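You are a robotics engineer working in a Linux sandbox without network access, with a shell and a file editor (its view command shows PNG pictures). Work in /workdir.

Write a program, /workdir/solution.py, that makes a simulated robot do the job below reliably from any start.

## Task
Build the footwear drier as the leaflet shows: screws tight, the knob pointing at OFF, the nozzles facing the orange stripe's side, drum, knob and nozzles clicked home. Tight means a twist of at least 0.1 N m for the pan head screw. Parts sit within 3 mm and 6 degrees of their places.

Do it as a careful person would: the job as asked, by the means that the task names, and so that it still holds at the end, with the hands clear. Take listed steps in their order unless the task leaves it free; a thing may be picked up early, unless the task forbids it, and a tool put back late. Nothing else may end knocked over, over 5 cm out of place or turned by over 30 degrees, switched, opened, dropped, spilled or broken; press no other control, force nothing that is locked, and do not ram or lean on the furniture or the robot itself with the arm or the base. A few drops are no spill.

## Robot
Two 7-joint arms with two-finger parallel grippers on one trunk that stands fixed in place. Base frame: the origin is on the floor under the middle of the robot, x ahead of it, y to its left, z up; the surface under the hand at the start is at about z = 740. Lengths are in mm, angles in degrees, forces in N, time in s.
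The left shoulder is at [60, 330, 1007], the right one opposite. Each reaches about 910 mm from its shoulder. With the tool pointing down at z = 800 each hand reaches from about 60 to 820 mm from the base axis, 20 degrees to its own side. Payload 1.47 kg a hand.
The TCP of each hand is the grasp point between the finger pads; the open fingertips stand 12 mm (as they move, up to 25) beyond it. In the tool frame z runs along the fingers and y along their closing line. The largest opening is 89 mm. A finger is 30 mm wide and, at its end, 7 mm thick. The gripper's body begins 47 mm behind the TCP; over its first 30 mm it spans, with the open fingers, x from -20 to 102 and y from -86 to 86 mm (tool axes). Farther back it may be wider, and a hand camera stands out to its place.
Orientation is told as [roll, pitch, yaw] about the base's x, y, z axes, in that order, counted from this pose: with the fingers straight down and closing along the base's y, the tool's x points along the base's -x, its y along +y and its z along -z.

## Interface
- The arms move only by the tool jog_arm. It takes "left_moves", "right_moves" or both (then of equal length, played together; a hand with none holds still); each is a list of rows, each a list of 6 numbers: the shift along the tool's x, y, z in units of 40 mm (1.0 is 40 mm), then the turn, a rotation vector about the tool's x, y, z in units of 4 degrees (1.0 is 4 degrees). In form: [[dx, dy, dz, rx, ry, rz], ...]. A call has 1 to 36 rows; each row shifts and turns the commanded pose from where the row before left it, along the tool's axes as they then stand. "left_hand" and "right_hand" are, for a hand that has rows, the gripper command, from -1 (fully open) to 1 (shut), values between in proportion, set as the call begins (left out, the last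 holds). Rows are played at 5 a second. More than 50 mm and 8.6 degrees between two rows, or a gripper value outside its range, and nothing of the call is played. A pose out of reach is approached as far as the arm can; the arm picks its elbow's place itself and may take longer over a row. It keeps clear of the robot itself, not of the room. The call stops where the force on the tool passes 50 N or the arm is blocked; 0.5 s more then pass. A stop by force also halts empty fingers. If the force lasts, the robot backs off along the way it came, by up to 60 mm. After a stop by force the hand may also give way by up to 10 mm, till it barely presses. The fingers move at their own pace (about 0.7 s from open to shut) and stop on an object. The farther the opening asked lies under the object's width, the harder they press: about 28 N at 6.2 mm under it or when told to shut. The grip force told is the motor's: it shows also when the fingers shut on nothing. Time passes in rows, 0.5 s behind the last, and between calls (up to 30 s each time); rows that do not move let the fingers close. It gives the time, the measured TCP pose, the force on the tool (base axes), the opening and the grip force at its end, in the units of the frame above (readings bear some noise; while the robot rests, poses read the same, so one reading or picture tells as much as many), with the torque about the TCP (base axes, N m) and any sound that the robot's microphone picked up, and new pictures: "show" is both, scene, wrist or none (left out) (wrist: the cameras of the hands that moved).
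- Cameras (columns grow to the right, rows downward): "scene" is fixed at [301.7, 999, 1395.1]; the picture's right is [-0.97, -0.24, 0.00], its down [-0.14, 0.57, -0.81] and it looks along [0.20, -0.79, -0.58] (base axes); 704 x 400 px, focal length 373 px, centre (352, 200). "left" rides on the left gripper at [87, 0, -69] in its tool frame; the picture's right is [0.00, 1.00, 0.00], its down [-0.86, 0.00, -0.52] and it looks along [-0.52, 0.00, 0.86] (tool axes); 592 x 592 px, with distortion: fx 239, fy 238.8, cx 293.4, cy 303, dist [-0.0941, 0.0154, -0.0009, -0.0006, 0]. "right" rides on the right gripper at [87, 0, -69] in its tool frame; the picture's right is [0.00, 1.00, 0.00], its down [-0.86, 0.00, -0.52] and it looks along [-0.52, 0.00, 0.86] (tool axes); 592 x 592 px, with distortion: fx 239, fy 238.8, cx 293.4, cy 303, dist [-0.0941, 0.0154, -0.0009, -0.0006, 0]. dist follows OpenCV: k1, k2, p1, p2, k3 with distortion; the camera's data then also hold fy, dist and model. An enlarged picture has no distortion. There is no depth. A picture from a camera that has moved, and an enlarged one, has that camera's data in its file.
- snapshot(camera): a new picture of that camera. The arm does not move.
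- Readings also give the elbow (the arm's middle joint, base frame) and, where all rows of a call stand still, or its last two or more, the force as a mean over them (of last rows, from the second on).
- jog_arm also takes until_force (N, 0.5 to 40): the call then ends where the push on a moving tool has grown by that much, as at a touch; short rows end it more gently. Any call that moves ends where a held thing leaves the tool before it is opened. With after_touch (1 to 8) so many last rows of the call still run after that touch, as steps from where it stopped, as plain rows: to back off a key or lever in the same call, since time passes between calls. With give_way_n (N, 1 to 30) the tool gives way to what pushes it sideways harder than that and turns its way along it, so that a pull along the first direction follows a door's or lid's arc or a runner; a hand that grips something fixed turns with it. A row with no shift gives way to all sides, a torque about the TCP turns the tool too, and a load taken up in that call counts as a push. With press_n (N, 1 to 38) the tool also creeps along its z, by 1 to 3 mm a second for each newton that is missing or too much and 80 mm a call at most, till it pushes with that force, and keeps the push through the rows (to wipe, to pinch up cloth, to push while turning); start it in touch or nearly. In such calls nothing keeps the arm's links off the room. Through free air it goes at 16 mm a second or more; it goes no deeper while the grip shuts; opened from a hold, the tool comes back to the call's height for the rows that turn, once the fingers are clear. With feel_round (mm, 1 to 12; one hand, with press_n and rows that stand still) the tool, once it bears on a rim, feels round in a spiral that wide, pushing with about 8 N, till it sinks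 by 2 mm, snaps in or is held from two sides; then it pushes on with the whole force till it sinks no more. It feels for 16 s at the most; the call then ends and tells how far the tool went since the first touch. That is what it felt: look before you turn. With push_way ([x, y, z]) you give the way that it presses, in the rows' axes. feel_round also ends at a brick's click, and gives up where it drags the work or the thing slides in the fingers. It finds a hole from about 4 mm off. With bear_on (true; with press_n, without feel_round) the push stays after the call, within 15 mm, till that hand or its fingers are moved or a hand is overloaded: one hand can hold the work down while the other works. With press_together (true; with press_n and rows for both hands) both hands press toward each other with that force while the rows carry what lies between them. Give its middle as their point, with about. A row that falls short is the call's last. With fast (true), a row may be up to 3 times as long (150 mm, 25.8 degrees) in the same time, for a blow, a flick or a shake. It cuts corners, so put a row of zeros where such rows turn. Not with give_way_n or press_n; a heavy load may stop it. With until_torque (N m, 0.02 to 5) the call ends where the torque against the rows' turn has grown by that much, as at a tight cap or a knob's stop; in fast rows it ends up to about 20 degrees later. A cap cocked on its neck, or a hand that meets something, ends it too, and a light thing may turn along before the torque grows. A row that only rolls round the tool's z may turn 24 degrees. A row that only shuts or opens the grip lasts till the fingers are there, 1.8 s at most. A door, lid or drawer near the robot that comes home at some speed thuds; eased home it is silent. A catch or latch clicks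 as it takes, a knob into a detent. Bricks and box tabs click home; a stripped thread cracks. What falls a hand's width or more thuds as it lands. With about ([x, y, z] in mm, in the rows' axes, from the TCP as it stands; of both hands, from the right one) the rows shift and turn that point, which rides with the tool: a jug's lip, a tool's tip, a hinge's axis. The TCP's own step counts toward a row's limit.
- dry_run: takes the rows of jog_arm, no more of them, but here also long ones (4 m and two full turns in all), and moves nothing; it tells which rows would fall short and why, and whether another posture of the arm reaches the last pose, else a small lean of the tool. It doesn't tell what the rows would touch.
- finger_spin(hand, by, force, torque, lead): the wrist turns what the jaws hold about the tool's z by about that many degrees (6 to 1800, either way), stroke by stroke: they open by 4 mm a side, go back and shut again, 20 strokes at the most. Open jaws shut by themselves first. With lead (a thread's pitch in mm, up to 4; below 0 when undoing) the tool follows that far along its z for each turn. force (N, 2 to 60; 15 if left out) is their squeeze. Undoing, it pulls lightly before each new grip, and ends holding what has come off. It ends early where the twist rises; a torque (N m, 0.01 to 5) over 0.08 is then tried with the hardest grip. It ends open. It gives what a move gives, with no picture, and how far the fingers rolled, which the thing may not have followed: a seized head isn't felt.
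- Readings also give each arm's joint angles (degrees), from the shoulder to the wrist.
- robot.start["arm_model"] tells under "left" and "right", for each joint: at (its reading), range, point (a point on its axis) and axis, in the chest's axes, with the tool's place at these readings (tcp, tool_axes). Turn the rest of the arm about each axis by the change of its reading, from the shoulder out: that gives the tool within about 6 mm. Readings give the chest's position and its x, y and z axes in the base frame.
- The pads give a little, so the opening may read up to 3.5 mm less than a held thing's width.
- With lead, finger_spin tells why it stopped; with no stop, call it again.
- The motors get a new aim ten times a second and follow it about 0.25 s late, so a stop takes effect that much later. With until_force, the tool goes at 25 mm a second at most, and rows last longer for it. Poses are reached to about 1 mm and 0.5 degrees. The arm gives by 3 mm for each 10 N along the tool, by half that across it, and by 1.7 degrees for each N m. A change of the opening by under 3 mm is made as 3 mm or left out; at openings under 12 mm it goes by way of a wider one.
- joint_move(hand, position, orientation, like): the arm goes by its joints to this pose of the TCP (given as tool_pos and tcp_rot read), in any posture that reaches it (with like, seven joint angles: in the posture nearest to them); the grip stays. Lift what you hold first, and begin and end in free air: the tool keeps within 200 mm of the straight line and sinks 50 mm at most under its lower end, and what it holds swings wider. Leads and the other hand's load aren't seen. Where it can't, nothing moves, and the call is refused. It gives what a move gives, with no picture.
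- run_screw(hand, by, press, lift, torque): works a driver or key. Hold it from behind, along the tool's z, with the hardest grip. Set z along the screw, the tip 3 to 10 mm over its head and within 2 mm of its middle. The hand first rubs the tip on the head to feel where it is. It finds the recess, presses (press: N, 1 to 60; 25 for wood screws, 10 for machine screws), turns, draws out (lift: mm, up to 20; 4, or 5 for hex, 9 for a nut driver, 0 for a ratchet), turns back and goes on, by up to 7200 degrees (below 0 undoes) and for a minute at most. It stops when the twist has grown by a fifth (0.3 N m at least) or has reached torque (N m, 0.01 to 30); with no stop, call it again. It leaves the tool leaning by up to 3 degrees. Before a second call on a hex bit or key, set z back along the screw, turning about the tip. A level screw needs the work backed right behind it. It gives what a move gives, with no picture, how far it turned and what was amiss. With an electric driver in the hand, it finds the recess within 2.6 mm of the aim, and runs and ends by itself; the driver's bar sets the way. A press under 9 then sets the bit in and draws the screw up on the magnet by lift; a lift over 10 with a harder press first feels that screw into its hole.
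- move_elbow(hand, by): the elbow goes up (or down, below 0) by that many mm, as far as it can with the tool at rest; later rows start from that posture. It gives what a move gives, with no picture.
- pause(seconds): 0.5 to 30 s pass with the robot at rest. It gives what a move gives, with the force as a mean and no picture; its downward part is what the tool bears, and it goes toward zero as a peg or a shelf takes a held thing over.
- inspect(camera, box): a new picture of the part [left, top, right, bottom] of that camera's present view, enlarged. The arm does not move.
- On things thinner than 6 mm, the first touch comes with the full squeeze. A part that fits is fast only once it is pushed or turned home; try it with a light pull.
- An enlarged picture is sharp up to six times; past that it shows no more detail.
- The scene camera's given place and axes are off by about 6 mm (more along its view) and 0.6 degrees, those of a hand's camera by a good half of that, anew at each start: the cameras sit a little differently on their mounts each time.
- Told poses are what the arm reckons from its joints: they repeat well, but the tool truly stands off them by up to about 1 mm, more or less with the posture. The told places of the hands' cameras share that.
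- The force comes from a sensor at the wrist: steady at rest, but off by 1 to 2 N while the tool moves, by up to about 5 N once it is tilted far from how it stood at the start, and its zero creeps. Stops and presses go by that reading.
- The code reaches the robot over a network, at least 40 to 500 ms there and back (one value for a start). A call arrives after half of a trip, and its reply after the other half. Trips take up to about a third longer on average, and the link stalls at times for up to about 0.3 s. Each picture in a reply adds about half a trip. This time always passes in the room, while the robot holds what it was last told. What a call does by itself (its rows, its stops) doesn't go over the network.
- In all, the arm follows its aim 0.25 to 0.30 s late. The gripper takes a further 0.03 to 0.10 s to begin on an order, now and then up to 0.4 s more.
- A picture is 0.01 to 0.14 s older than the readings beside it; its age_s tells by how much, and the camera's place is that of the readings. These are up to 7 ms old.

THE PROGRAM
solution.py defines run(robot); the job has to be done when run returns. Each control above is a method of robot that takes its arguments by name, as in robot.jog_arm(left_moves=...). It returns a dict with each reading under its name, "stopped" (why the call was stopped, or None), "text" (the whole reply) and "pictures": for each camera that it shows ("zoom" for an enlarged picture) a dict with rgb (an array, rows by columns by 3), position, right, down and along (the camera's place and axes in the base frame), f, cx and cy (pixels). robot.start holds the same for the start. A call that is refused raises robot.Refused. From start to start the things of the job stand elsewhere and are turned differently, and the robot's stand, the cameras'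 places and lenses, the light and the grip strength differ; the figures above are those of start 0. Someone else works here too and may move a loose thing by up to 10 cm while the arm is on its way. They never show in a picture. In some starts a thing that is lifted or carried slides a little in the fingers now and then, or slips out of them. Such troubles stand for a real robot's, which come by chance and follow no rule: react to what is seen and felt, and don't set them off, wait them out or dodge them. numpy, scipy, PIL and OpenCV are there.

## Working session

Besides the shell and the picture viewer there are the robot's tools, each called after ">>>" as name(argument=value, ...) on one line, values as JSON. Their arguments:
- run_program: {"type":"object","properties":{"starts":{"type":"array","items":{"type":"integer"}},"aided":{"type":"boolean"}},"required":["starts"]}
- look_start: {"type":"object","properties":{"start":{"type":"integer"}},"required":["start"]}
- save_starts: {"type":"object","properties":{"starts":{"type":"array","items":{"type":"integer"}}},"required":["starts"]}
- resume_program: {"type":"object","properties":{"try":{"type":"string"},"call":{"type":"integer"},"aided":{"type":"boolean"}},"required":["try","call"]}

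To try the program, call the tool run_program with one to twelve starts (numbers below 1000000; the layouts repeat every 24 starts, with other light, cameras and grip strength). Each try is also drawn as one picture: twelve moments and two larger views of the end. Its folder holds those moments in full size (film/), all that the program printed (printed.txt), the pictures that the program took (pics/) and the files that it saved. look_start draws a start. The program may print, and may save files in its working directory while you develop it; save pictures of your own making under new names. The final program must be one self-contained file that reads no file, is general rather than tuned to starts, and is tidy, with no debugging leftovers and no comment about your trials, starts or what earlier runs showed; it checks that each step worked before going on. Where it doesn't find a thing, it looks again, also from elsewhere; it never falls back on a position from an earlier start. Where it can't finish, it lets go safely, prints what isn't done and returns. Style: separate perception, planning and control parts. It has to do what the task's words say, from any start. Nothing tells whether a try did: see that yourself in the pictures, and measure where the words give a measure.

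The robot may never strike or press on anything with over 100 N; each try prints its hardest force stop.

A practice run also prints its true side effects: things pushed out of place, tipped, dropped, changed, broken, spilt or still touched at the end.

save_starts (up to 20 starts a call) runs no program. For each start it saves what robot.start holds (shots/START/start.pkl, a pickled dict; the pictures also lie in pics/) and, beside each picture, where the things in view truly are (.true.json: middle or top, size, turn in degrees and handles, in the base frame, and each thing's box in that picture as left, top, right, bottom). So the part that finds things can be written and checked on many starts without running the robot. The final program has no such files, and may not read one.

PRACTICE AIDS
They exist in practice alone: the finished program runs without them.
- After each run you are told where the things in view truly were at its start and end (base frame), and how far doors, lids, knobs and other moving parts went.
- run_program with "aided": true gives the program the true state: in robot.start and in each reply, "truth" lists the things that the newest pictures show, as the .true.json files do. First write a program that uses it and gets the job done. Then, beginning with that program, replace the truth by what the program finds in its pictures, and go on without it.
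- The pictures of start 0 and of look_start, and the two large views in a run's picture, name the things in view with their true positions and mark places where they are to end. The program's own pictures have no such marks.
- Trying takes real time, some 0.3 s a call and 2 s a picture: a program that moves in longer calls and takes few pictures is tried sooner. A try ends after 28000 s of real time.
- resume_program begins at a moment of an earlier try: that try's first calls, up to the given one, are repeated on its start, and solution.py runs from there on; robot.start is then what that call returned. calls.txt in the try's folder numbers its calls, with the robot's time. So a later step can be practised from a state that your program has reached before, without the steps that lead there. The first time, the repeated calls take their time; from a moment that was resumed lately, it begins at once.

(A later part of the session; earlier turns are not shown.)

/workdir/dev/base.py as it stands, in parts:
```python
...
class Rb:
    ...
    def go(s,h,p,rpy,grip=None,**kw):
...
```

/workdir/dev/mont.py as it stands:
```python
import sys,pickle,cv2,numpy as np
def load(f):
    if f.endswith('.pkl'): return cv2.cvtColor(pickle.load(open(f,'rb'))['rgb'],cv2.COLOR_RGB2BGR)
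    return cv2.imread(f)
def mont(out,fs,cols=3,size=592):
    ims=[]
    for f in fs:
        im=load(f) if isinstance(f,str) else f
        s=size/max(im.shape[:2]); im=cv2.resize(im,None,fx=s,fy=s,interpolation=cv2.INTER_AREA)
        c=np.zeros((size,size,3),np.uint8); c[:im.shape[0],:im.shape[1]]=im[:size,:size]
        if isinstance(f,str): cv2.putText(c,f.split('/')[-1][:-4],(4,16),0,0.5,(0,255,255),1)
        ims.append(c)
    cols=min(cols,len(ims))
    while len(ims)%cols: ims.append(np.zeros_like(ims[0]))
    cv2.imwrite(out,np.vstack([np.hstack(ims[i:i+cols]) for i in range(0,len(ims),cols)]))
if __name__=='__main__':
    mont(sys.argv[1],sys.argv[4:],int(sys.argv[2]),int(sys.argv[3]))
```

View /workdir/pics/m1.png

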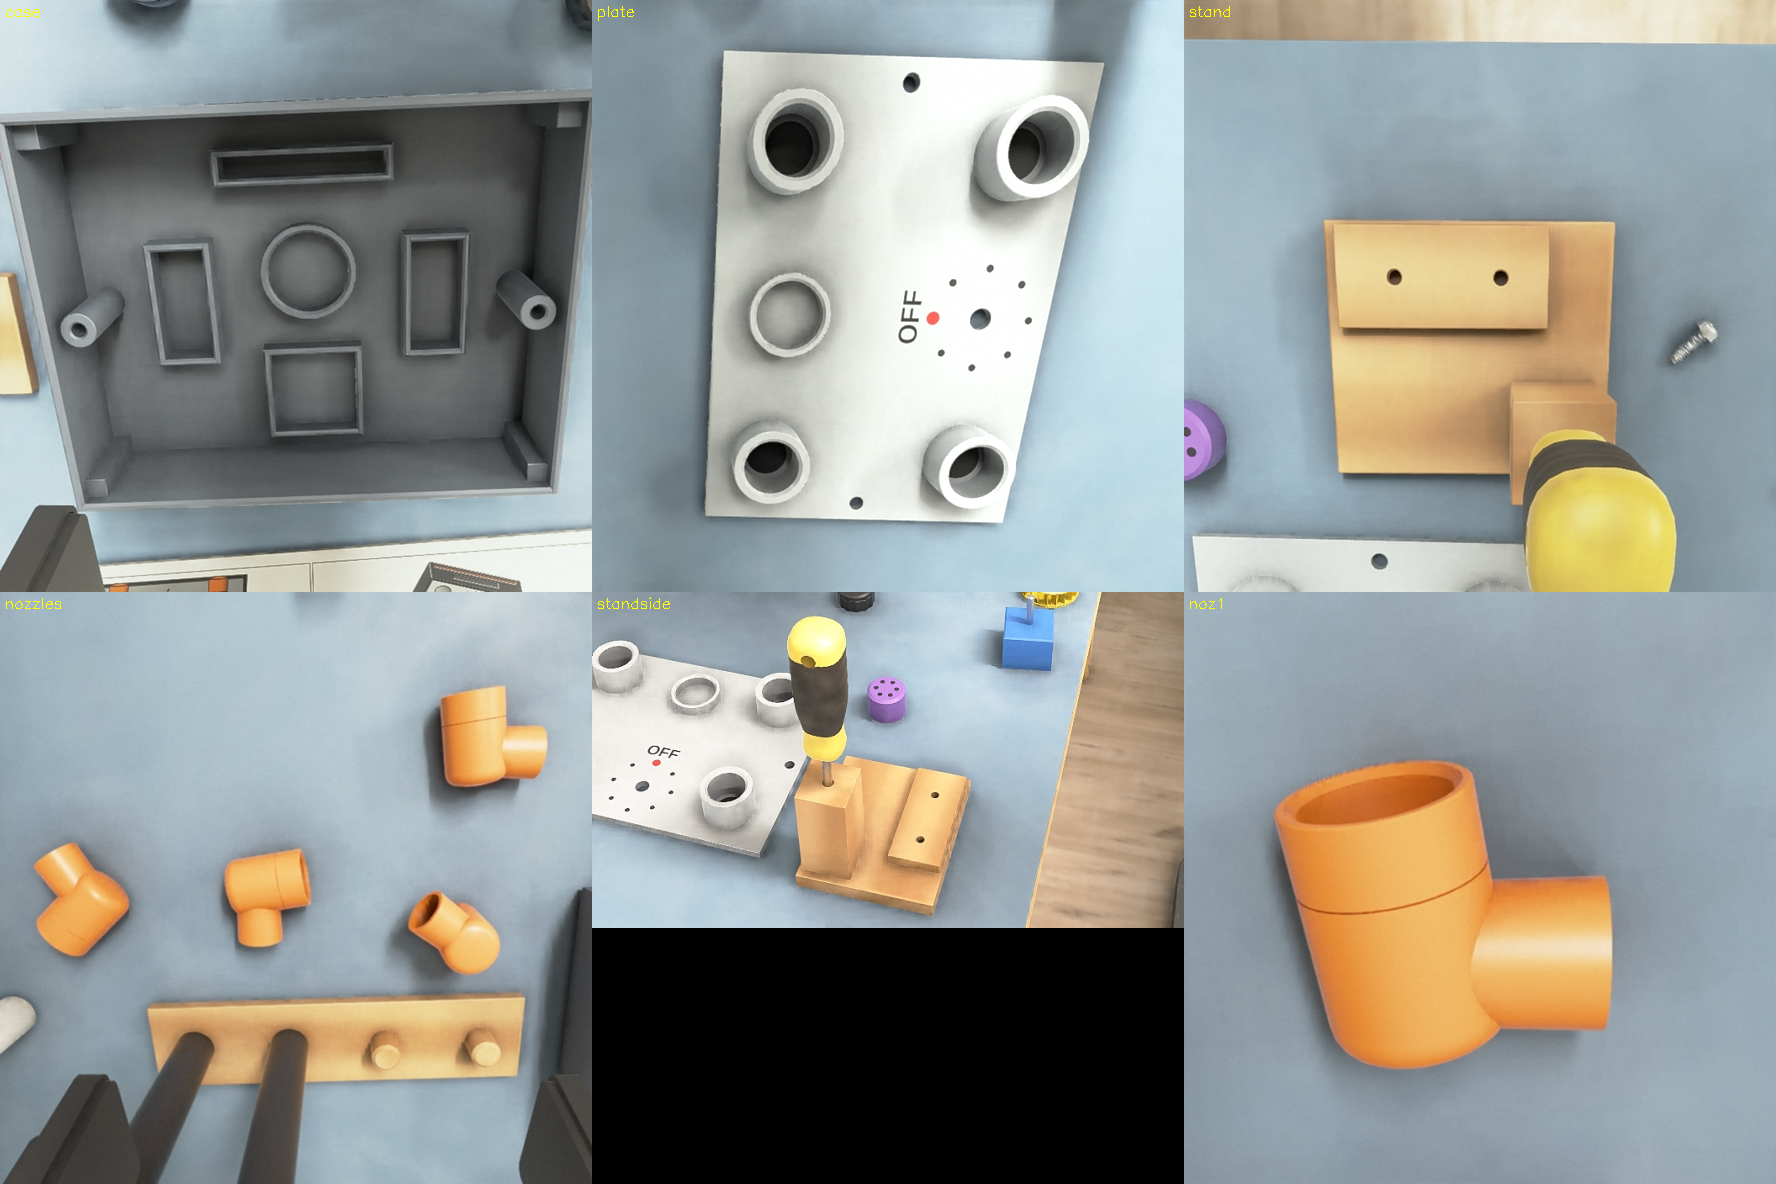

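View /workdir/pics/m2.png

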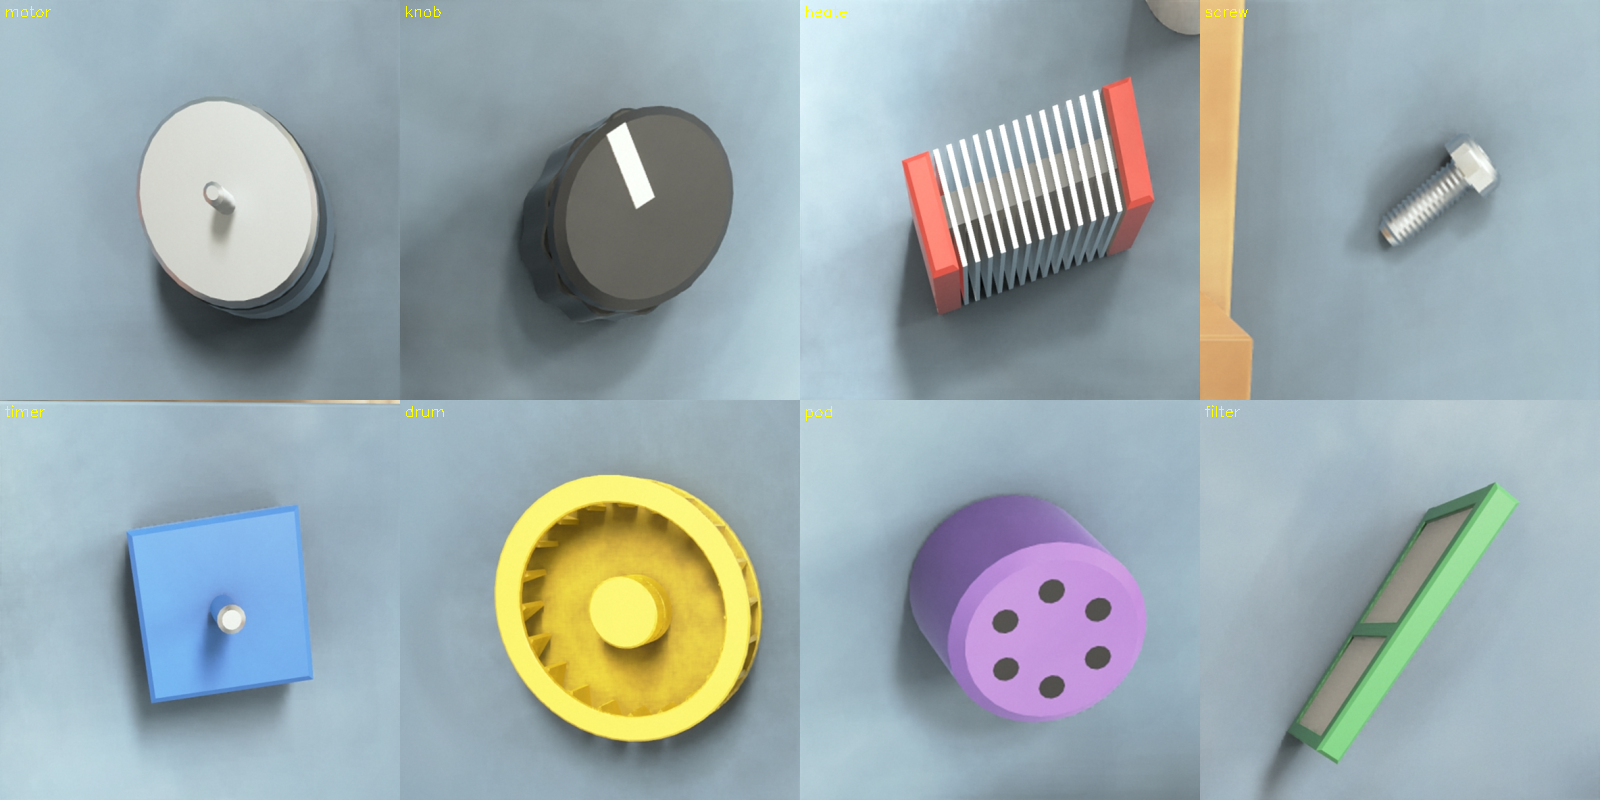

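```bash
cd /workdir
cat dev/base.py > solution.py; cat >> solution.py <<'EOF'
def run(robot):
    b=Rb(robot)
    t=time.time()
    def T(s):
        nonlocal t
        print('TIME',s,round(time.time()-t,2)); t=time.time()
    r=robot.dry_run(left_moves=[[0,0,0,0,0,10],[0,0,0,0,0,-30],[-20,0,0,0,0,0]]); print(r); T('dry')
    r=b.go('left',[400,250,1050],[0,0,0]); T('go')
    r=b.go('left',[400,250,1050],[0,0,90]); T('go'); print(r['text'])
    r=b.go('right',[400,-200,1050],[0,0,0]); T('go')
    b.last=robot.pause(seconds=10); T('pause10'); print(b.last['text'])
    robot.snapshot(camera='left');T('snap')
    robot.inspect(camera='left',box=[100,100,300,300]);T('zoom')
    b.last=robot.jog_arm(left_moves=[[0]*6]*30);T('30 rows')
    b.last=robot.jog_arm(left_moves=[[0]*6]*1,show='wrist');T('1 row + pic')
    a=np.random.rand(400,400)
    for i in range(100): a@a
    T('compute')
    import os; print(os.cpu_count(), os.getpid(), time.time())
EOF
```

```text
(no output)
```

>>> run_program(starts=[0,1,2,3])

```text
start 0: the program ran to its end; ended at 24 s after 9 calls; force stops 0; side effects: none; picture: runs/006_start0/film.png
truly, at the start (base frame, mm): drier case middle [693.0, 137.0, 769.0], turned 93.0 degrees; blower motor middle [554.0, 74.0, 755.0], turned -84.0 degrees; clockwork timer middle [407.0, 290.0, 771.0], turned 99.0 degrees; air filter middle [451.0, 46.0, 760.0], turned -29.0 degrees; heater block middle [532.0, 156.0, 760.0], turned 17.0 degrees; heater block middle [416.0, -130.0, 760.0], turned -77.0 degrees; socket plate middle [650.0, 458.0, 755.0], turned 179.0 degrees; scent pod middle [502.0, 382.0, 752.0], turned -112.0 degrees; long pipe middle [722.0, -224.0, 830.0], turned -88.0 degrees; long pipe middle [720.0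, -160.0, 830.0], turned -88.0 degrees; short pipe middle [700.0, -347.0, 790.0], turned 9.0 degrees; short pipe middle [480.0, 195.0, 790.0], turned 31.0 degrees; blower drum middle [403.0, 202.0, 748.0], turned -160.0 degrees; pan head screw middle [512.0, 646.0, 744.0], turned 103.0 degrees; pan head screw middle [464.0, 589.0, 744.0], turned -103.0 degrees; timer knob middle [565.0, 260.0, 748.0], turned 122.0 degrees
truly, at the end (base frame, mm): drier case middle [693.0, 137.0, 769.0], turned 93.0 degrees; blower motor middle [554.0, 74.0, 755.0], turned -84.0 degrees; clockwork timer middle [407.0, 290.0, 771.0], turned 99.0 degrees; air filter middle [451.0, 46.0, 760.0], turned -29.0 degrees; heater block middle [532.0, 156.0, 760.0], turned 17.0 degrees; heater block middle [416.0, -130.0, 760.0], turned -77.0 degrees; socket plate middle [650.0, 458.0, 755.0], turned 179.0 degrees; scent pod middle [502.0, 382.0, 752.0], turned -112.0 degrees; long pipe middle [722.0, -224.0, 830.0], turned -88.0 degrees; long pipe middle [720.0, -160.0, 830.0], turned -88.0 degrees; short pipe middle [700.0, -347.0, 790.0], turned 9.0 degrees; short pipe middle [480.0, 195.0, 790.0], turned 31.0 degrees; blower drum middle [403.0, 202.0, 748.0], turned -160.0 degrees; pan head screw middle [512.0, 646.0, 744.0], turned 103.0 degrees; pan head screw middle [464.0, 589.0, 744.0], turned -103.0 degrees; timer knob middle [565.0, 260.0, 748.0], turned 122.0 degrees
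{'stopped': None, 'text': 'left hand would fall short: row 3 (row 3: the arm is stretched; short by 234.0 mm and 0.0 degrees; no clear posture reaches the last pose from here)', 'left hand would fall short': 'row 3 (row 3: the arm is stretched; short by 234.0 mm and 0.0 degrees; no clear posture reaches the last pose from here)', 'pictures': {}}
TIME dry 0.71
left go [ 400  250 1050] -> [400.3, 250.4, 1050.2] [0.0, 0.1, 0.0] None [-0.2, 0.1, 0.2] 88.8
TIME go 0.44
left go [ 400  250 1050] -> [399.8, 249.9, 1050.0] [0.0, -0.1, 90.2] None [-0.3, -0.2, -0.2] 88.8
TIME go 1.39
time_s: 4.0
left_tool_pos: [399.8, 249.9, 1050.0]
left_tcp_rot: [0.0, -0.1, 90.2]
left_wrist_force: [-0.3, -0.2, -0.2]
left_ft_torque: [0.04, -0.04, 0.0]
left_opening: 88.8
left_grasp_force: 0.2
left_joint angles: [17.8, -25.4, -3.7, 127.7, -1.7, 77.7, -74.9]
left_elbow: [-13.0, 356.9, 1294.0]
right_tool_pos: [431.9, -167.6, 994.0]
right_tcp_rot: [0.0, -0.1, 0.0]
right_wrist_force: [0.2, 0.0, 0.0]
right_ft_torque: [0.0, 0.04, 0.0]
right_opening: 88.8
right_grasp_force: 0.2
right_joint angles: [82.9, -22.9, -52.1, 125.7, -19.1, 69.9, -140.1]
right_elbow: [91.0, -419.0, 1289.0]
left joints allow a turn about the tool's z of: [170.0, -330.0]
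chest position: [-0.0, 0.0, 1007.1]
chest axes: [[1.0, 0.0, 0.0], [0.0, 1.0, 0.0], [0.0, 0.0, 1.0]]
right go [ 400 -200 1050] -> [399.7, -200.7, 1049.9] [0.2, -0.2, 0.0] None [-0.5, 0.1, -0.6] 88.8
TIME go 0.5
TIME pause10 4.2
time_s: 15.8
left_tool_pos: [400.3, 249.6, 1049.8]
left_tcp_rot: [0.0, -0.1, 90.1]
left_wrist_force: [-0.2, -0.3, -0.2]
left_mean force: [-0.13, -0.2, -0.19]
left_ft_torque: [0.05, -0.02, 0.0]
left_opening: 88.8
left_grasp_force: 0.1
left_joint angles: [17.9, -25.3, -3.7, 127.6, -1.7, 77.7, -75.0]
left_elbow: [-13.0, 356.9, 1294.0]
right_tool_pos: [399.9, -200.5, 1049.7]
right_tcp_rot: [0.0, -0.1, -0.1]
right_wrist_force: [-0.2, 0.0, -0.2]
right_mean force: [-0.31, -0.12, -0.29]
right_ft_torque: [0.01, -0.04, 0.0]
right_opening: 88.8
right_grasp_force: 0.0
right_joint angles: [76.8, -33.5, -42.9, 124.4, -22.3, 82.1, -137.7]
right_elbow: [65.0, -464.9, 1272.0]
chest position: [-0.0, 0.0, 1007.1]
chest axes: [[1.0, 0.0, 0.0], [0.0, 1.0, 0.0], [0.0, 0.0, 1.0]]
TIME snap 0.88
TIME zoom 0.55
TIME 30 rows 2.67
TIME 1 row + pic 1.19
TIME compute 0.15
2 1222 1798585155.6103761

start 1: the program ran to its end; ended at 26 s after 9 calls; force stops 0; side effects: none; picture: runs/006_start1/film.png
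truly, at the start (base frame, mm): drier case middle [683.0, 215.0, 769.0], turned -92.0 degrees; blower motor middle [402.0, 159.0, 755.0], turned 94.0 degrees; clockwork timer middle [508.0, -41.0, 771.0], turned -86.0 degrees; air filter middle [494.0, 50.0, 760.0], turned 27.0 degrees; heater block middle [479.0, 148.0, 760.0], turned 119.0 degrees; heater block middle [551.0, -221.0, 760.0], turned 20.0 degrees; socket plate middle [718.0, 459.0, 755.0], turned -88.0 degrees; scent pod middle [435.0, 402.0, 752.0], turned -179.0 degrees; long pipe middle [706.0, -187.0, 830.0], turned -90.0 degrees; long pipe middle [706.0, -123.0, 830.0], turned -90.0 degrees; short pipe middle [785.0, -42.0, 790.0], turned 153.0 degrees; short pipe middle [708.0, 71.0, 783.0], turned -170.0 degrees; blower drum middle [482.0, 225.0, 748.0], turned 28.0 degrees; pan head screw middle [446.0, 477.0, 744.0], turned 166.0 degrees; pan head screw middle [492.0, 552.0, 756.0], turned 65.0 degrees; timer knob middle [522.0, 382.0, 748.0], turned -12.0 degrees
truly, at the end (base frame, mm): drier case middle [683.0, 215.0, 769.0], turned -92.0 degrees; blower motor middle [402.0, 159.0, 755.0], turned 94.0 degrees; clockwork timer middle [508.0, -41.0, 771.0], turned -86.0 degrees; air filter middle [494.0, 50.0, 760.0], turned 27.0 degrees; heater block middle [479.0, 148.0, 760.0], turned 119.0 degrees; heater block middle [551.0, -221.0, 760.0], turned 20.0 degrees; socket plate middle [718.0, 459.0, 755.0], turned -88.0 degrees; scent pod middle [435.0, 402.0, 752.0], turned -179.0 degrees; long pipe middle [706.0, -187.0, 830.0], turned -90.0 degrees; long pipe middle [706.0, -123.0, 830.0], turned -90.0 degrees; short pipe middle [785.0, -42.0, 790.0], turned 153.0 degrees;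 short pipe middle [708.0, 71.0, 783.0], turned -170.0 degrees; blower drum middle [482.0, 225.0, 748.0], turned 28.0 degrees; pan head screw middle [446.0, 477.0, 744.0], turned 166.0 degrees; pan head screw middle [492.0, 552.0, 756.0], turned 65.0 degrees; timer knob middle [522.0, 382.0, 748.0], turned -12.0 degrees
{'stopped': None, 'text': 'left hand would fall short: row 3 (row 3: the arm is stretched; short by 212.0 mm and 0.0 degrees; no clear posture reaches the last pose from here)', 'left hand would fall short': 'row 3 (row 3: the arm is stretched; short by 212.0 mm and 0.0 degrees; no clear posture reaches the last pose from here)', 'pictures': {}}
TIME dry 0.8
left go [ 400  250 1050] -> [399.7, 249.9, 1049.6] [0.0, -0.1, 0.0] None [-0.1, 0.2, 0.0] 88.8
TIME go 0.51
left go [ 400  250 1050] -> [399.9, 250.0, 1049.5] [0.2, -0.2, 90.0] None [-0.3, 0.1, 0.2] 88.8
TIME go 1.53
time_s: 4.6
left_tool_pos: [399.9, 250.0, 1049.5]
left_tcp_rot: [0.2, -0.2, 90.0]
left_wrist_force: [-0.3, 0.1, 0.2]
left_ft_torque: [-0.02, -0.04, 0.0]
left_opening: 88.8
left_grasp_force: 0.1
left_joint angles: [58.8, -32.2, -35.1, 126.8, -18.1, 81.2, -59.0]
left_elbow: [24.0, 447.9, 1277.9]
right_tool_pos: [447.4, -118.0, 1012.1]
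right_tcp_rot: [0.0, 0.0, 0.0]
right_wrist_force: [0.0, -0.2, -0.1]
right_ft_torque: [0.02, 0.01, 0.0]
right_opening: 88.8
right_grasp_force: 0.0
right_joint angles: [36.9, -6.9, -7.8, 117.0, -1.0, 69.8, -150.5]
right_elbow: [77.8, -326.1, 1304.0]
left joints allow a turn about the tool's z of: [170.0, -260.0]
chest position: [-0.1, -0.1, 1007.1]
chest axes: [[1.0, 0.0, 0.0], [0.0, 1.0, 0.0001], [0.0, -0.0001, 1.0]]
right go [ 400 -200 1050] -> [400.3, -200.2, 1049.3] [0.1, -0.1, 0.0] None [0.3, 0.2, 0.4] 88.8
TIME go 0.78
TIME pause10 4.53
time_s: 17.1
left_tool_pos: [400.0, 250.2, 1049.5]
left_tcp_rot: [0.2, -0.2, 90.0]
left_wrist_force: [0.0, 0.4, 0.4]
left_mean force: [-0.07, 0.37, 0.13]
left_ft_torque: [-0.05, 0.0, 0.0]
left_opening: 88.8
left_grasp_force: 0.1
left_joint angles: [58.8, -32.2, -35.1, 126.8, -18.1, 81.2, -59.0]
left_elbow: [24.0, 447.9, 1277.9]
right_tool_pos: [400.3, -200.1, 1049.3]
right_tcp_rot: [0.0, 0.0, 0.0]
right_wrist_force: [0.2, -0.4, 0.0]
right_mean force: [0.17, -0.06, 0.01]
right_ft_torque: [0.06, 0.03, 0.0]
right_opening: 88.8
right_grasp_force: 0.0
right_joint angles: [33.7, -22.8, -10.5, 125.4, -4.2, 77.1, -155.2]
right_elbow: [9.9, -375.0, 1296.7]
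chest position: [-0.1, -0.1, 1007.1]
chest axes: [[1.0, 0.0, 0.0], [0.0, 1.0, 0.0], [0.0, 0.0, 1.0]]
TIME snap 1.15
TIME zoom 0.85
TIME 30 rows 3.01
TIME 1 row + pic 1.26
TIME compute 0.14
2 1229 1798585158.3691876

start 2: the program ran to its end; ended at 29 s after 9 calls; force stops 0; side effects: none; picture: runs/006_start2/film.png
truly, at the start (base frame, mm): drier case middle [641.0, 339.0, 769.0], turned 105.0 degrees; blower motor middle [441.0, 350.0, 755.0], turned 57.0 degrees; clockwork timer middle [555.0, 552.0, 771.0], turned -161.0 degrees; air filter middle [537.0, 166.0, 760.0], turned 6.0 degrees; heater block middle [468.0, 18.0, 760.0], turned -88.0 degrees; heater block middle [505.0, 72.0, 760.0], turned -31.0 degrees; socket plate middle [688.0, 599.0, 755.0], turned 90.0 degrees; scent pod middle [510.0, 756.0, 752.0], turned 61.0 degrees; long pipe middle [673.0, -132.0, 830.0], turned -87.0 degrees; long pipe middle [670.0, -68.0, 830.0], turned -87.0 degrees; short pipe middle [810.0, 32.0, 790.0], turned -131.0 degrees; short pipe middle [568.0, 113.0, 790.0], turned -23.0 degrees; blower drum middle [469.0, 238.0, 748.0], turned 52.0 degrees; pan head screw middle [574.0, 720.0, 744.0], turned -44.0 degrees; pan head screw middle [505.0, 521.0, 744.0], turned -85.0 degrees; timer knob middle [417.0, 501.0, 748.0], turned -33.0 degrees
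truly, at the end (base frame, mm): drier case middle [641.0, 339.0, 769.0], turned 105.0 degrees; blower motor middle [441.0, 350.0, 755.0], turned 57.0 degrees; clockwork timer middle [555.0, 552.0, 771.0], turned -161.0 degrees; air filter middle [537.0, 166.0, 760.0], turned 6.0 degrees; heater block middle [468.0, 18.0, 760.0], turned -88.0 degrees; heater block middle [505.0, 72.0, 760.0], turned -31.0 degrees; socket plate middle [688.0, 599.0, 755.0], turned 90.0 degrees; scent pod middle [510.0, 756.0, 752.0], turned 61.0 degrees; long pipe middle [673.0, -132.0, 830.0], turned -87.0 degrees; long pipe middle [670.0, -68.0, 830.0], turned -87.0 degrees; short pipe middle [810.0, 32.0, 790.0], turned -131.0 degrees; short pipe middle [568.0, 113.0, 790.0], turned -23.0 degrees; blower drum middle [469.0, 238.0, 748.0], turned 52.0 degrees; pan head screw middle [574.0, 720.0, 744.0], turned -44.0 degrees; pan head screw middle [505.0, 521.0, 744.0], turned -85.0 degrees; timer knob middle [417.0, 501.0, 748.0], turned -33.0 degrees
one, 'text': 'left hand would fall short: row 3 (row 3: joint 1 at its end (1 is at the shoulder); short by 676.0 mm and 0.0 degrees; no clear posture reaches the last pose from here)', 'left hand would fall short': 'row 3 (row 3: joint 1 at its end (1 is at the shoulder); short by 676.0 mm and 0.0 degrees; no clear posture reaches the last pose from here)', 'pictures': {}}
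TIME dry 0.62
left go [ 400  250 1050] -> [399.8, 249.9, 1050.7] [0.0, 0.0, 0.0] None [-0.3, 0.3, -0.2] 88.8
TIME go 1.67
left go [ 400  250 1050] -> [399.6, 249.2, 1049.5] [0.2, -0.1, 59.7] None [-0.4, 0.0, 0.2] 88.8
TIME go 1.61
time_s: 7.5
left_tool_pos: [399.6, 249.2, 1049.5]
left_tcp_rot: [0.2, -0.1, 59.7]
left_wrist_force: [-0.4, 0.0, 0.2]
left_ft_torque: [0.01, -0.07, 0.0]
left_opening: 88.8
left_grasp_force: 0.0
left_joint angles: [-125.4, -105.5, 24.5, 116.0, 69.7, 154.8, 175.2]
left_elbow: [249.1, 102.2, 975.0]
left hand out of reach, approached as far as the arm can: row 9 (row 9: the arm would meet the robot's body; short by 0.0 mm and 7.0 degrees)
right_tool_pos: [387.6, -57.7, 1086.2]
right_tcp_rot: [0.0, 0.0, 0.0]
right_wrist_force: [0.1, 0.1, 0.0]
right_ft_torque: [-0.01, 0.01, 0.01]
right_opening: 88.8
right_grasp_force: 0.0
right_joint angles: [35.2, -10.2, 4.1, 108.2, 0.7, 81.9, -140.8]
right_elbow: [58.1, -327.0, 1305.2]
left joints allow a turn about the tool's z of: [360.0, 0.0]
chest position: [0.1, -0.1, 1007.1]
chest axes: [[1.0, 0.0, 0.0], [0.0, 1.0, 0.0], [0.0, 0.0, 1.0]]
right go [ 400 -200 1050] -> [399.6, -200.6, 1050.1] [0.2, 0.1, 0.0] None [0.5, 0.3, -0.2] 88.8
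TIME go 0.93
TIME pause10 4.27
time_s: 20.0
left_tool_pos: [399.8, 249.5, 1049.4]
left_tcp_rot: [0.2, -0.1, 59.7]
left_wrist_force: [-0.2, 0.0, -0.2]
left_mean force: [-0.18, -0.04, -0.22]
left_ft_torque: [-0.01, -0.03, 0.0]
left_opening: 88.8
left_grasp_force: 0.1
left_joint angles: [-125.5, -105.5, 24.5, 116.0, 69.7, 154.7, 175.2]
left_elbow: [249.1, 102.2, 975.0]
right_tool_pos: [399.6, -200.0, 1050.0]
right_tcp_rot: [0.0, 0.0, -0.1]
right_wrist_force: [0.3, 0.1, 0.0]
right_mean force: [0.15, 0.25, -0.05]
right_ft_torque: [-0.01, 0.05, -0.01]
right_opening: 88.8
right_grasp_force: 0.1
right_joint angles: [28.8, -22.6, -6.5, 125.4, -2.5, 77.2, -156.6]
right_elbow: [5.9, -366.0, 1297.0]
chest position: [0.1, -0.1, 1007.1]
chest axes: [[1.0, 0.0, 0.0], [0.0, 1.0, 0.0], [0.0, 0.0, 1.0]]
TIME snap 1.08
TIME zoom 0.74
TIME 30 rows 2.94
TIME 1 row + pic 1.17
TIME compute 0.14
2 1225 1798585158.2330139

start 3: the program ran to its end; ended at 26 s after 9 calls; force stops 0; side effects: none; picture: runs/006_start3/film.png
truly, at the start (base frame, mm): drier case middle [642.0, 128.0, 769.0], turned -94.0 degrees; blower motor middle [435.0, 377.0, 755.0], turned 168.0 degrees; clockwork timer middle [443.0, 114.0, 771.0], turned 91.0 degrees; air filter middle [459.0, 63.0, 760.0], turned -17.0 degrees; heater block middle [827.0, -94.0, 760.0], turned 42.0 degrees; heater block middle [519.0, -70.0, 760.0], turned -153.0 degrees; socket plate middle [704.0, 426.0, 755.0], turned 89.0 degrees; scent pod middle [383.0, 488.0, 752.0], turned 59.0 degrees; long pipe middle [715.0, -241.0, 830.0], turned -91.0 degrees; long pipe middle [716.0, -177.0, 830.0], turned -91.0 degrees; short pipe middle [724.0, -318.0, 790.0], turned -92.0 degrees; short pipe middle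 [706.0, 276.0, 790.0], turned 173.0 degrees; blower drum middle [494.0, 225.0, 748.0], turned 106.0 degrees; pan head screw middle [455.0, 645.0, 744.0], turned -49.0 degrees; pan head screw middle [513.0, 481.0, 756.0], turned 88.0 degrees; timer knob middle [429.0, 295.0, 748.0], turned -165.0 degrees
truly, at the end (base frame, mm): drier case middle [642.0, 128.0, 769.0], turned -94.0 degrees; blower motor middle [435.0, 377.0, 755.0], turned 168.0 degrees; clockwork timer middle [443.0, 114.0, 771.0], turned 91.0 degrees; air filter middle [459.0, 63.0, 760.0], turned -17.0 degrees; heater block middle [827.0, -94.0, 760.0], turned 42.0 degrees; heater block middle [519.0, -70.0, 760.0], turned -153.0 degrees; socket plate middle [704.0, 426.0, 755.0], turned 89.0 degrees; scent pod middle [383.0, 488.0, 752.0], turned 59.0 degrees; long pipe middle [715.0, -241.0, 830.0], turned -91.0 degrees; long pipe middle [716.0, -177.0, 830.0], turned -91.0 degrees; short pipe middle [724.0, -318.0, 790.0], turned -92.0 degrees; short pipe middle [706.0, 276.0, 790.0], turned 173.0 degrees; blower drum middle [494.0, 225.0, 748.0], turned 106.0 degrees; pan head screw middle [455.0, 645.0, 744.0], turned -49.0 degrees; pan head screw middle [513.0, 481.0, 756.0], turned 88.0 degrees; timer knob middle [429.0, 295.0, 748.0], turned -165.0 degrees
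{'stopped': None, 'text': 'left hand would fall short: row 3 (row 3: the arm is stretched; short by 181.0 mm and 0.0 degrees; no clear posture reaches the last pose from here)', 'left hand would fall short': 'row 3 (row 3: the arm is stretched; short by 181.0 mm and 0.0 degrees; no clear posture reaches the last pose from here)', 'pictures': {}}
TIME dry 0.85
left go [ 400  250 1050] -> [399.8, 249.7, 1050.4] [0.0, -0.1, 0.0] None [-0.1, -0.3, -0.1] 88.9
TIME go 0.82
left go [ 400  250 1050] -> [400.4, 249.9, 1050.2] [0.3, 0.3, 90.0] None [-0.5, 0.3, -0.3] 88.9
TIME go 1.5
time_s: 5.2
left_tool_pos: [400.4, 249.9, 1050.2]
left_tcp_rot: [0.3, 0.3, 90.0]
left_wrist_force: [-0.5, 0.3, -0.3]
left_ft_torque: [-0.04, -0.08, 0.0]
left_opening: 88.9
left_grasp_force: 0.1
left_joint angles: [18.7, -25.1, -4.5, 127.3, -1.6, 77.9, -75.1]
left_elbow: [-11.0, 358.1, 1295.1]
right_tool_pos: [422.1, -189.7, 1061.0]
right_tcp_rot: [0.0, -0.1, -0.1]
right_wrist_force: [0.1, -0.3, 0.1]
right_ft_torque: [0.04, 0.02, 0.0]
right_opening: 88.9
right_grasp_force: 0.1
right_joint angles: [81.9, -29.3, -47.7, 118.6, -21.5, 82.6, -138.9]
right_elbow: [83.0, -446.9, 1280.2]
left joints allow a turn about the tool's z of: [170.0, -330.0]
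chest position: [0.1, 0.2, 1007.0]
chest axes: [[1.0, 0.0, 0.0], [0.0, 1.0, 0.0], [0.0, 0.0, 1.0]]
right go [ 400 -200 1050] -> [400.0, -199.6, 1049.8] [0.0, -0.2, -0.1] None [-0.1, 0.1, 0.3] 88.9
TIME go 0.58
TIME pause10 4.34
time_s: 16.7
left_tool_pos: [400.4, 249.7, 1050.3]
left_tcp_rot: [0.3, 0.3, 89.9]
left_wrist_force: [-0.3, 0.1, -0.3]
left_mean force: [-0.35, -0.08, -0.31]
left_ft_torque: [-0.01, -0.05, 0.0]
left_opening: 88.9
left_grasp_force: 0.1
left_joint angles: [18.7, -25.1, -4.5, 127.3, -1.6, 77.9, -75.2]
left_elbow: [-10.9, 359.0, 1295.0]
right_tool_pos: [399.8, -199.7, 1049.9]
right_tcp_rot: [0.0, -0.1, -0.1]
right_wrist_force: [-0.1, 0.1, 0.3]
right_mean force: [-0.01, 0.05, 0.26]
right_ft_torque: [-0.01, -0.01, -0.01]
right_opening: 88.9
right_grasp_force: 0.0
right_joint angles: [78.8, -34.5, -44.1, 124.2, -23.4, 82.6, -136.6]
right_elbow: [69.9, -469.0, 1270.0]
chest position: [0.1, 0.2, 1007.0]
chest axes: [[1.0, 0.0, 0.0], [0.0, 1.0, 0.0], [0.0, 0.0, 1.0]]
TIME snap 1.09
TIME zoom 0.66
TIME 30 rows 3.04
TIME 1 row + pic 1.22
TIME compute 0.15
2 1203 1798585155.6302357
```

```bash
cd /workdir; ls runs; cat runs/006_start0/printed.txt; tail -n 1 runs/00[6-9]*/printed.txt
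```

```text
003_start0
004_start0
005_start0
006_start0
006_start1
006_start2
006_start3
{'stopped': None, 'text': 'left hand would fall short: row 3 (row 3: the arm is stretched; short by 234.0 mm and 0.0 degrees; no clear posture reaches the last pose from here)', 'left hand would fall short': 'row 3 (row 3: the arm is stretched; short by 234.0 mm and 0.0 degrees; no clear posture reaches the last pose from here)', 'pictures': {}}
TIME dry 0.71
left go [ 400  250 1050] -> [400.3, 250.4, 1050.2] [0.0, 0.1, 0.0] None [-0.2, 0.1, 0.2] 88.8
TIME go 0.44
left go [ 400  250 1050] -> [399.8, 249.9, 1050.0] [0.0, -0.1, 90.2] None [-0.3, -0.2, -0.2] 88.8
TIME go 1.39
time_s: 4.0
left_tool_pos: [399.8, 249.9, 1050.0]
left_tcp_rot: [0.0, -0.1, 90.2]
left_wrist_force: [-0.3, -0.2, -0.2]
left_ft_torque: [0.04, -0.04, 0.0]
left_opening: 88.8
left_grasp_force: 0.2
left_joint angles: [17.8, -25.4, -3.7, 127.7, -1.7, 77.7, -74.9]
left_elbow: [-13.0, 356.9, 1294.0]
right_tool_pos: [431.9, -167.6, 994.0]
right_tcp_rot: [0.0, -0.1, 0.0]
right_wrist_force: [0.2, 0.0, 0.0]
right_ft_torque: [0.0, 0.04, 0.0]
right_opening: 88.8
right_grasp_force: 0.2
right_joint angles: [82.9, -22.9, -52.1, 125.7, -19.1, 69.9, -140.1]
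right_elbow: [91.0, -419.0, 1289.0]
left joints allow a turn about the tool's z of: [170.0, -330.0]
chest position: [-0.0, 0.0, 1007.1]
chest axes: [[1.0, 0.0, 0.0], [0.0, 1.0, 0.0], [0.0, 0.0, 1.0]]
right go [ 400 -200 1050] -> [399.7, -200.7, 1049.9] [0.2, -0.2, 0.0] None [-0.5, 0.1, -0.6] 88.8
TIME go 0.5
TIME pause10 4.2
time_s: 15.8
left_tool_pos: [400.3, 249.6, 1049.8]
left_tcp_rot: [0.0, -0.1, 90.1]
left_wrist_force: [-0.2, -0.3, -0.2]
left_mean force: [-0.13, -0.2, -0.19]
left_ft_torque: [0.05, -0.02, 0.0]
left_opening: 88.8
left_grasp_force: 0.1
left_joint angles: [17.9, -25.3, -3.7, 127.6, -1.7, 77.7, -75.0]
left_elbow: [-13.0, 356.9, 1294.0]
right_tool_pos: [399.9, -200.5, 1049.7]
right_tcp_rot: [0.0, -0.1, -0.1]
right_wrist_force: [-0.2, 0.0, -0.2]
right_mean force: [-0.31, -0.12, -0.29]
right_ft_torque: [0.01, -0.04, 0.0]
right_opening: 88.8
right_grasp_force: 0.0
right_joint angles: [76.8, -33.5, -42.9, 124.4, -22.3, 82.1, -137.7]
right_elbow: [65.0, -464.9, 1272.0]
chest position: [-0.0, 0.0, 1007.1]
chest axes: [[1.0, 0.0, 0.0], [0.0, 1.0, 0.0], [0.0, 0.0, 1.0]]
TIME snap 0.88
TIME zoom 0.55
TIME 30 rows 2.67
TIME 1 row + pic 1.19
TIME compute 0.15
2 1222 1798585155.6103761
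==> runs/006_start0/printed.txt <==
2 1222 1798585155.6103761

==> runs/006_start1/printed.txt <==
2 1229 1798585158.3691876

==> runs/006_start2/printed.txt <==
2 1225 1798585158.2330139

==> runs/006_start3/printed.txt <==
2 1203 1798585155.6302357
```

>>> save_starts(starts=[24,25,26,39,49,50,1001,1002])

```text
shots/24: start.pkl, pics/000_scene.true.json, pics/000_right.true.json, pics/000_left.true.json
shots/25: start.pkl, pics/000_scene.true.json, pics/000_right.true.json, pics/000_left.true.json
shots/26: start.pkl, pics/000_scene.true.json, pics/000_right.true.json, pics/000_left.true.json
shots/39: start.pkl, pics/000_scene.true.json, pics/000_right.true.json, pics/000_left.true.json
shots/49: start.pkl, pics/000_scene.true.json, pics/000_right.true.json, pics/000_left.true.json
shots/50: start.pkl, pics/000_scene.true.json, pics/000_right.true.json, pics/000_left.true.json
shots/1001: start.pkl, pics/000_scene.true.json, pics/000_right.true.json, pics/000_left.true.json
shots/1002: start.pkl, pics/000_scene.true.json, pics/000_right.true.json, pics/000_left.true.json
```

```bash
cd /workdir; python3 -c "
import pickle,json,numpy as np
for i in list(range(24))+[24,25,26,39,49,50,1001,1002]:
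    d=pickle.load(open(f'shots/{i}/start.pkl','rb'))
    T={t['name']:t for t in json.load(open(f'shots/{i}/pics/000_scene.true.json'))['things']}
    I=lambda v:' '.join(str(int(round(x))) for x in v)
    print(i,i%24,'L',I(d['left_tool_pos']),'|',I(d['left_tcp_rot']),'|',I(d['left_joint angles']),' R',I(d['right_tool_pos']),'|',I(d['right_tcp_rot']),'|',I(d['right_joint angles']),' cam',I(d['pictures']['scene']['position']),int(d['pictures']['scene']['f']),int(d['pictures']['left']['f']),'case',I(T['drier case']['centre'][:2]),T['drier case']['yaw'])
"
```

```text
0 0 L 392 246 1080 | 0 0 0 | 35 -28 -16 123 -7 83 -158  R 432 -168 994 | 0 0 0 | 83 -23 -52 126 -19 70 -140  cam 302 999 1395 372 239 case 693 137 93.0
1 1 L 398 235 1053 | 0 0 0 | 82 -43 -47 125 -30 88 -135  R 447 -118 1012 | 0 0 0 | 37 -7 -8 117 -1 70 -150  cam 183 898 1427 425 239 case 683 215 -92.0
2 2 L 272 670 1015 | 0 0 0 | -60 -15 2 124 1 70 121  R 388 -58 1086 | 0 0 0 | 35 -10 4 108 1 82 -141  cam 368 1390 1609 505 239 case 641 339 105.0
3 3 L 431 170 1056 | 0 0 0 | 40 -15 -14 118 -4 77 -153  R 422 -190 1061 | 0 0 0 | 82 -29 -48 119 -22 83 -139  cam 308 889 1532 333 239 case 642 128 -94.0
4 4 L 406 220 1054 | 0 0 0 | 83 -39 -48 123 -28 86 -136  R 382 -81 1074 | 0 0 0 | 44 -14 -5 114 -1 80 -141  cam 308 1067 1443 386 239 case 648 238 -91.0
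5 5 L 410 215 1097 | 0 0 0 | 85 -37 -47 115 -26 92 -136  R 452 -102 1008 | 0 0 0 | 30 -4 0 115 0 69 -150  cam 169 908 1440 372 239 case 680 250 -90.0
6 6 L 452 226 1009 | 0 0 0 | 39 -15 -22 124 -6 70 -160  R 383 -81 1070 | 0 0 0 | 43 -14 -5 114 -1 79 -141  cam -115 1160 1552 549 239 case 670 190 93.0
7 7 L 435 334 1055 | 0 0 0 | -55 -30 43 122 20 81 161  R 449 -110 1011 | 0 0 0 | 30 -6 -1 116 0 70 -150  cam 312 1010 1564 377 239 case 710 279 -91.0
8 8 L 410 216 1029 | 0 0 0 | 38 -23 -17 128 -7 74 -156  R 372 -122 1083 | 0 0 0 | 61 -22 -22 118 -8 83 -138  cam 401 -576 1621 452 239 case 660 136 -176.0
9 9 L 422 189 1044 | 0 0 0 | 64 -22 -36 122 -13 77 -147  R 451 -101 1038 | 0 0 0 | 30 -5 0 111 0 74 -150  cam 58 785 1475 414 239 case 754 175 -168.0
10 10 L 392 247 1088 | 0 0 0 | 35 -28 -16 122 -7 85 -158  R 435 -159 996 | 0 0 0 | 83 -21 -52 124 -17 70 -141  cam 271 910 1443 360 239 case 696 194 -87.0
11 11 L 413 209 1048 | 0 0 0 | 38 -22 -16 124 -6 77 -156  R 443 -135 1030 | 0 0 0 | 55 -10 -25 117 -5 73 -149  cam 366 954 1422 421 239 case 619 190 -93.0
12 12 L 367 388 1095 | 0 0 0 | -61 -41 33 124 21 92 146  R 462 25 1038 | 0 0 0 | 32 12 10 91 -2 77 -137  cam 77 1240 1789 496 239 case 646 405 -178.0
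13 13 L 470 401 1017 | 0 0 0 | -81 -27 60 120 24 76 150  R 485 -117 1013 | 0 0 0 | 23 0 4 110 0 71 -153  cam 191 243 1860 437 239 case 630 250 -90.0
14 14 L 387 254 1080 | 0 0 0 | 34 -29 -16 124 -8 84 -159  R 427 -178 1025 | 0 0 0 | 82 -26 -50 123 -20 76 -140  cam 124 914 1493 422 239 case 709 211 -104.0
15 15 L 545 326 991 | 0 0 0 | 102 -30 -87 109 -31 75 -156  R 388 -52 1057 | 0 0 0 | 36 -10 4 113 1 77 -140  cam 559 -723 1403 448 239 case 687 204 79.0
16 16 L 412 211 1085 | 0 0 0 | 85 -36 -48 117 -26 90 -136  R 381 -88 1066 | 0 0 0 | 45 -15 -7 116 -2 79 -141  cam 60 869 1401 389 239 case 720 199 -72.0
17 17 L 442 134 1019 | 0 0 0 | 42 -10 -14 118 -2 71 -151  R 426 -181 1012 | 0 0 0 | 82 -27 -50 125 -21 74 -139  cam 225 794 1557 355 239 case 630 109 -85.0
18 18 L 398 237 1051 | 0 0 0 | 82 -43 -47 126 -30 88 -135  R 382 -85 1061 | 0 0 0 | 45 -15 -7 117 -2 78 -141  cam 347 846 1623 361 239 case 626 160 -91.0
19 19 L 436 155 1061 | 0 0 0 | 40 -13 -14 115 -3 78 -152  R 421 -191 1029 | 0 0 0 | 81 -30 -49 124 -22 78 -139  cam 173 777 1497 387 239 case 603 172 85.0
20 20 L 458 274 1020 | 0 0 0 | 68 -25 -51 123 -20 75 -155  R 382 -87 1083 | 0 0 0 | 45 -15 -7 113 -2 82 -141  cam 168 -946 1612 549 239 case 691 199 176.0
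21 21 L 434 160 1016 | 0 0 0 | 40 -13 -14 122 -3 71 -153  R 437 -152 996 | 0 0 0 | 83 -19 -52 123 -16 69 -141  cam 211 769 1624 360 239 case 640 186 100.0
22 22 L 420 194 1074 | 0 0 0 | 38 -19 -15 118 -5 80 -155  R 440 -144 1024 | 0 0 0 | 83 -18 -51 119 -14 73 -142  cam 72 969 1860 549 239 case 617 153 -104.0
23 23 L 427 179 1002 | 0 0 0 | 39 -16 -15 127 -4 68 -154  R 421 -193 1047 | 0 0 0 | 82 -30 -48 121 -23 81 -138  cam 152 748 1565 471 239 case 630 150 -90.0
24 0 L 406 223 1069 | 0 0 0 | 84 -39 -47 121 -28 88 -136  R 451 -103 1042 | 0 0 0 | 30 -5 0 110 0 75 -150  cam 270 -618 1515 487 239 case 693 137 93.0
25 1 L 405 223 1070 | 0 0 0 | 84 -40 -47 121 -28 89 -135  R 457 -71 1008 | 0 0 0 | 28 0 5 111 0 70 -147  cam 222 904 1442 415 239 case 683 215 -92.0
26 2 L 389 252 1070 | 0 0 0 | 82 -47 -45 124 -31 92 -134  R 386 -69 1065 | 0 0 0 | 37 -12 2 114 0 78 -142  cam 306 900 1634 332 239 case 641 339 105.0
39 15 L 407 220 1071 | 0 0 0 | 78 -35 -44 121 -24 86 -139  R 460 -49 991 | 0 0 0 | 27 3 9 110 0 68 -145  cam 31 851 1413 463 239 case 687 204 79.0
49 1 L 420 294 1022 | 0 0 0 | 66 -37 -47 129 -27 80 -150  R 380 -96 1095 | 0 0 0 | 53 -16 -14 112 -4 84 -140  cam 222 -561 1547 490 239 case 683 215 -92.0
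50 2 L 397 357 1044 | 0 0 0 | -56 -38 38 129 23 83 153  R 450 -107 1007 | 0 0 0 | 30 -5 0 116 0 69 -150  cam 394 946 1613 325 239 case 641 339 105.0
1001 17 L 495 202 991 | 0 0 0 | 106 -30 -77 116 -30 74 -140  R 372 -121 1070 | 0 0 0 | 62 -22 -23 120 -9 81 -138  cam 316 879 1480 435 239 case 630 109 -85.0
1002 18 L 415 204 1074 | 0 0 0 | 38 -21 -15 119 -5 81 -156  R 361 -152 1093 | 0 0 0 | 58 -27 -21 120 -9 86 -140  cam 354 965 1486 384 239 case 626 160 -91.0
```

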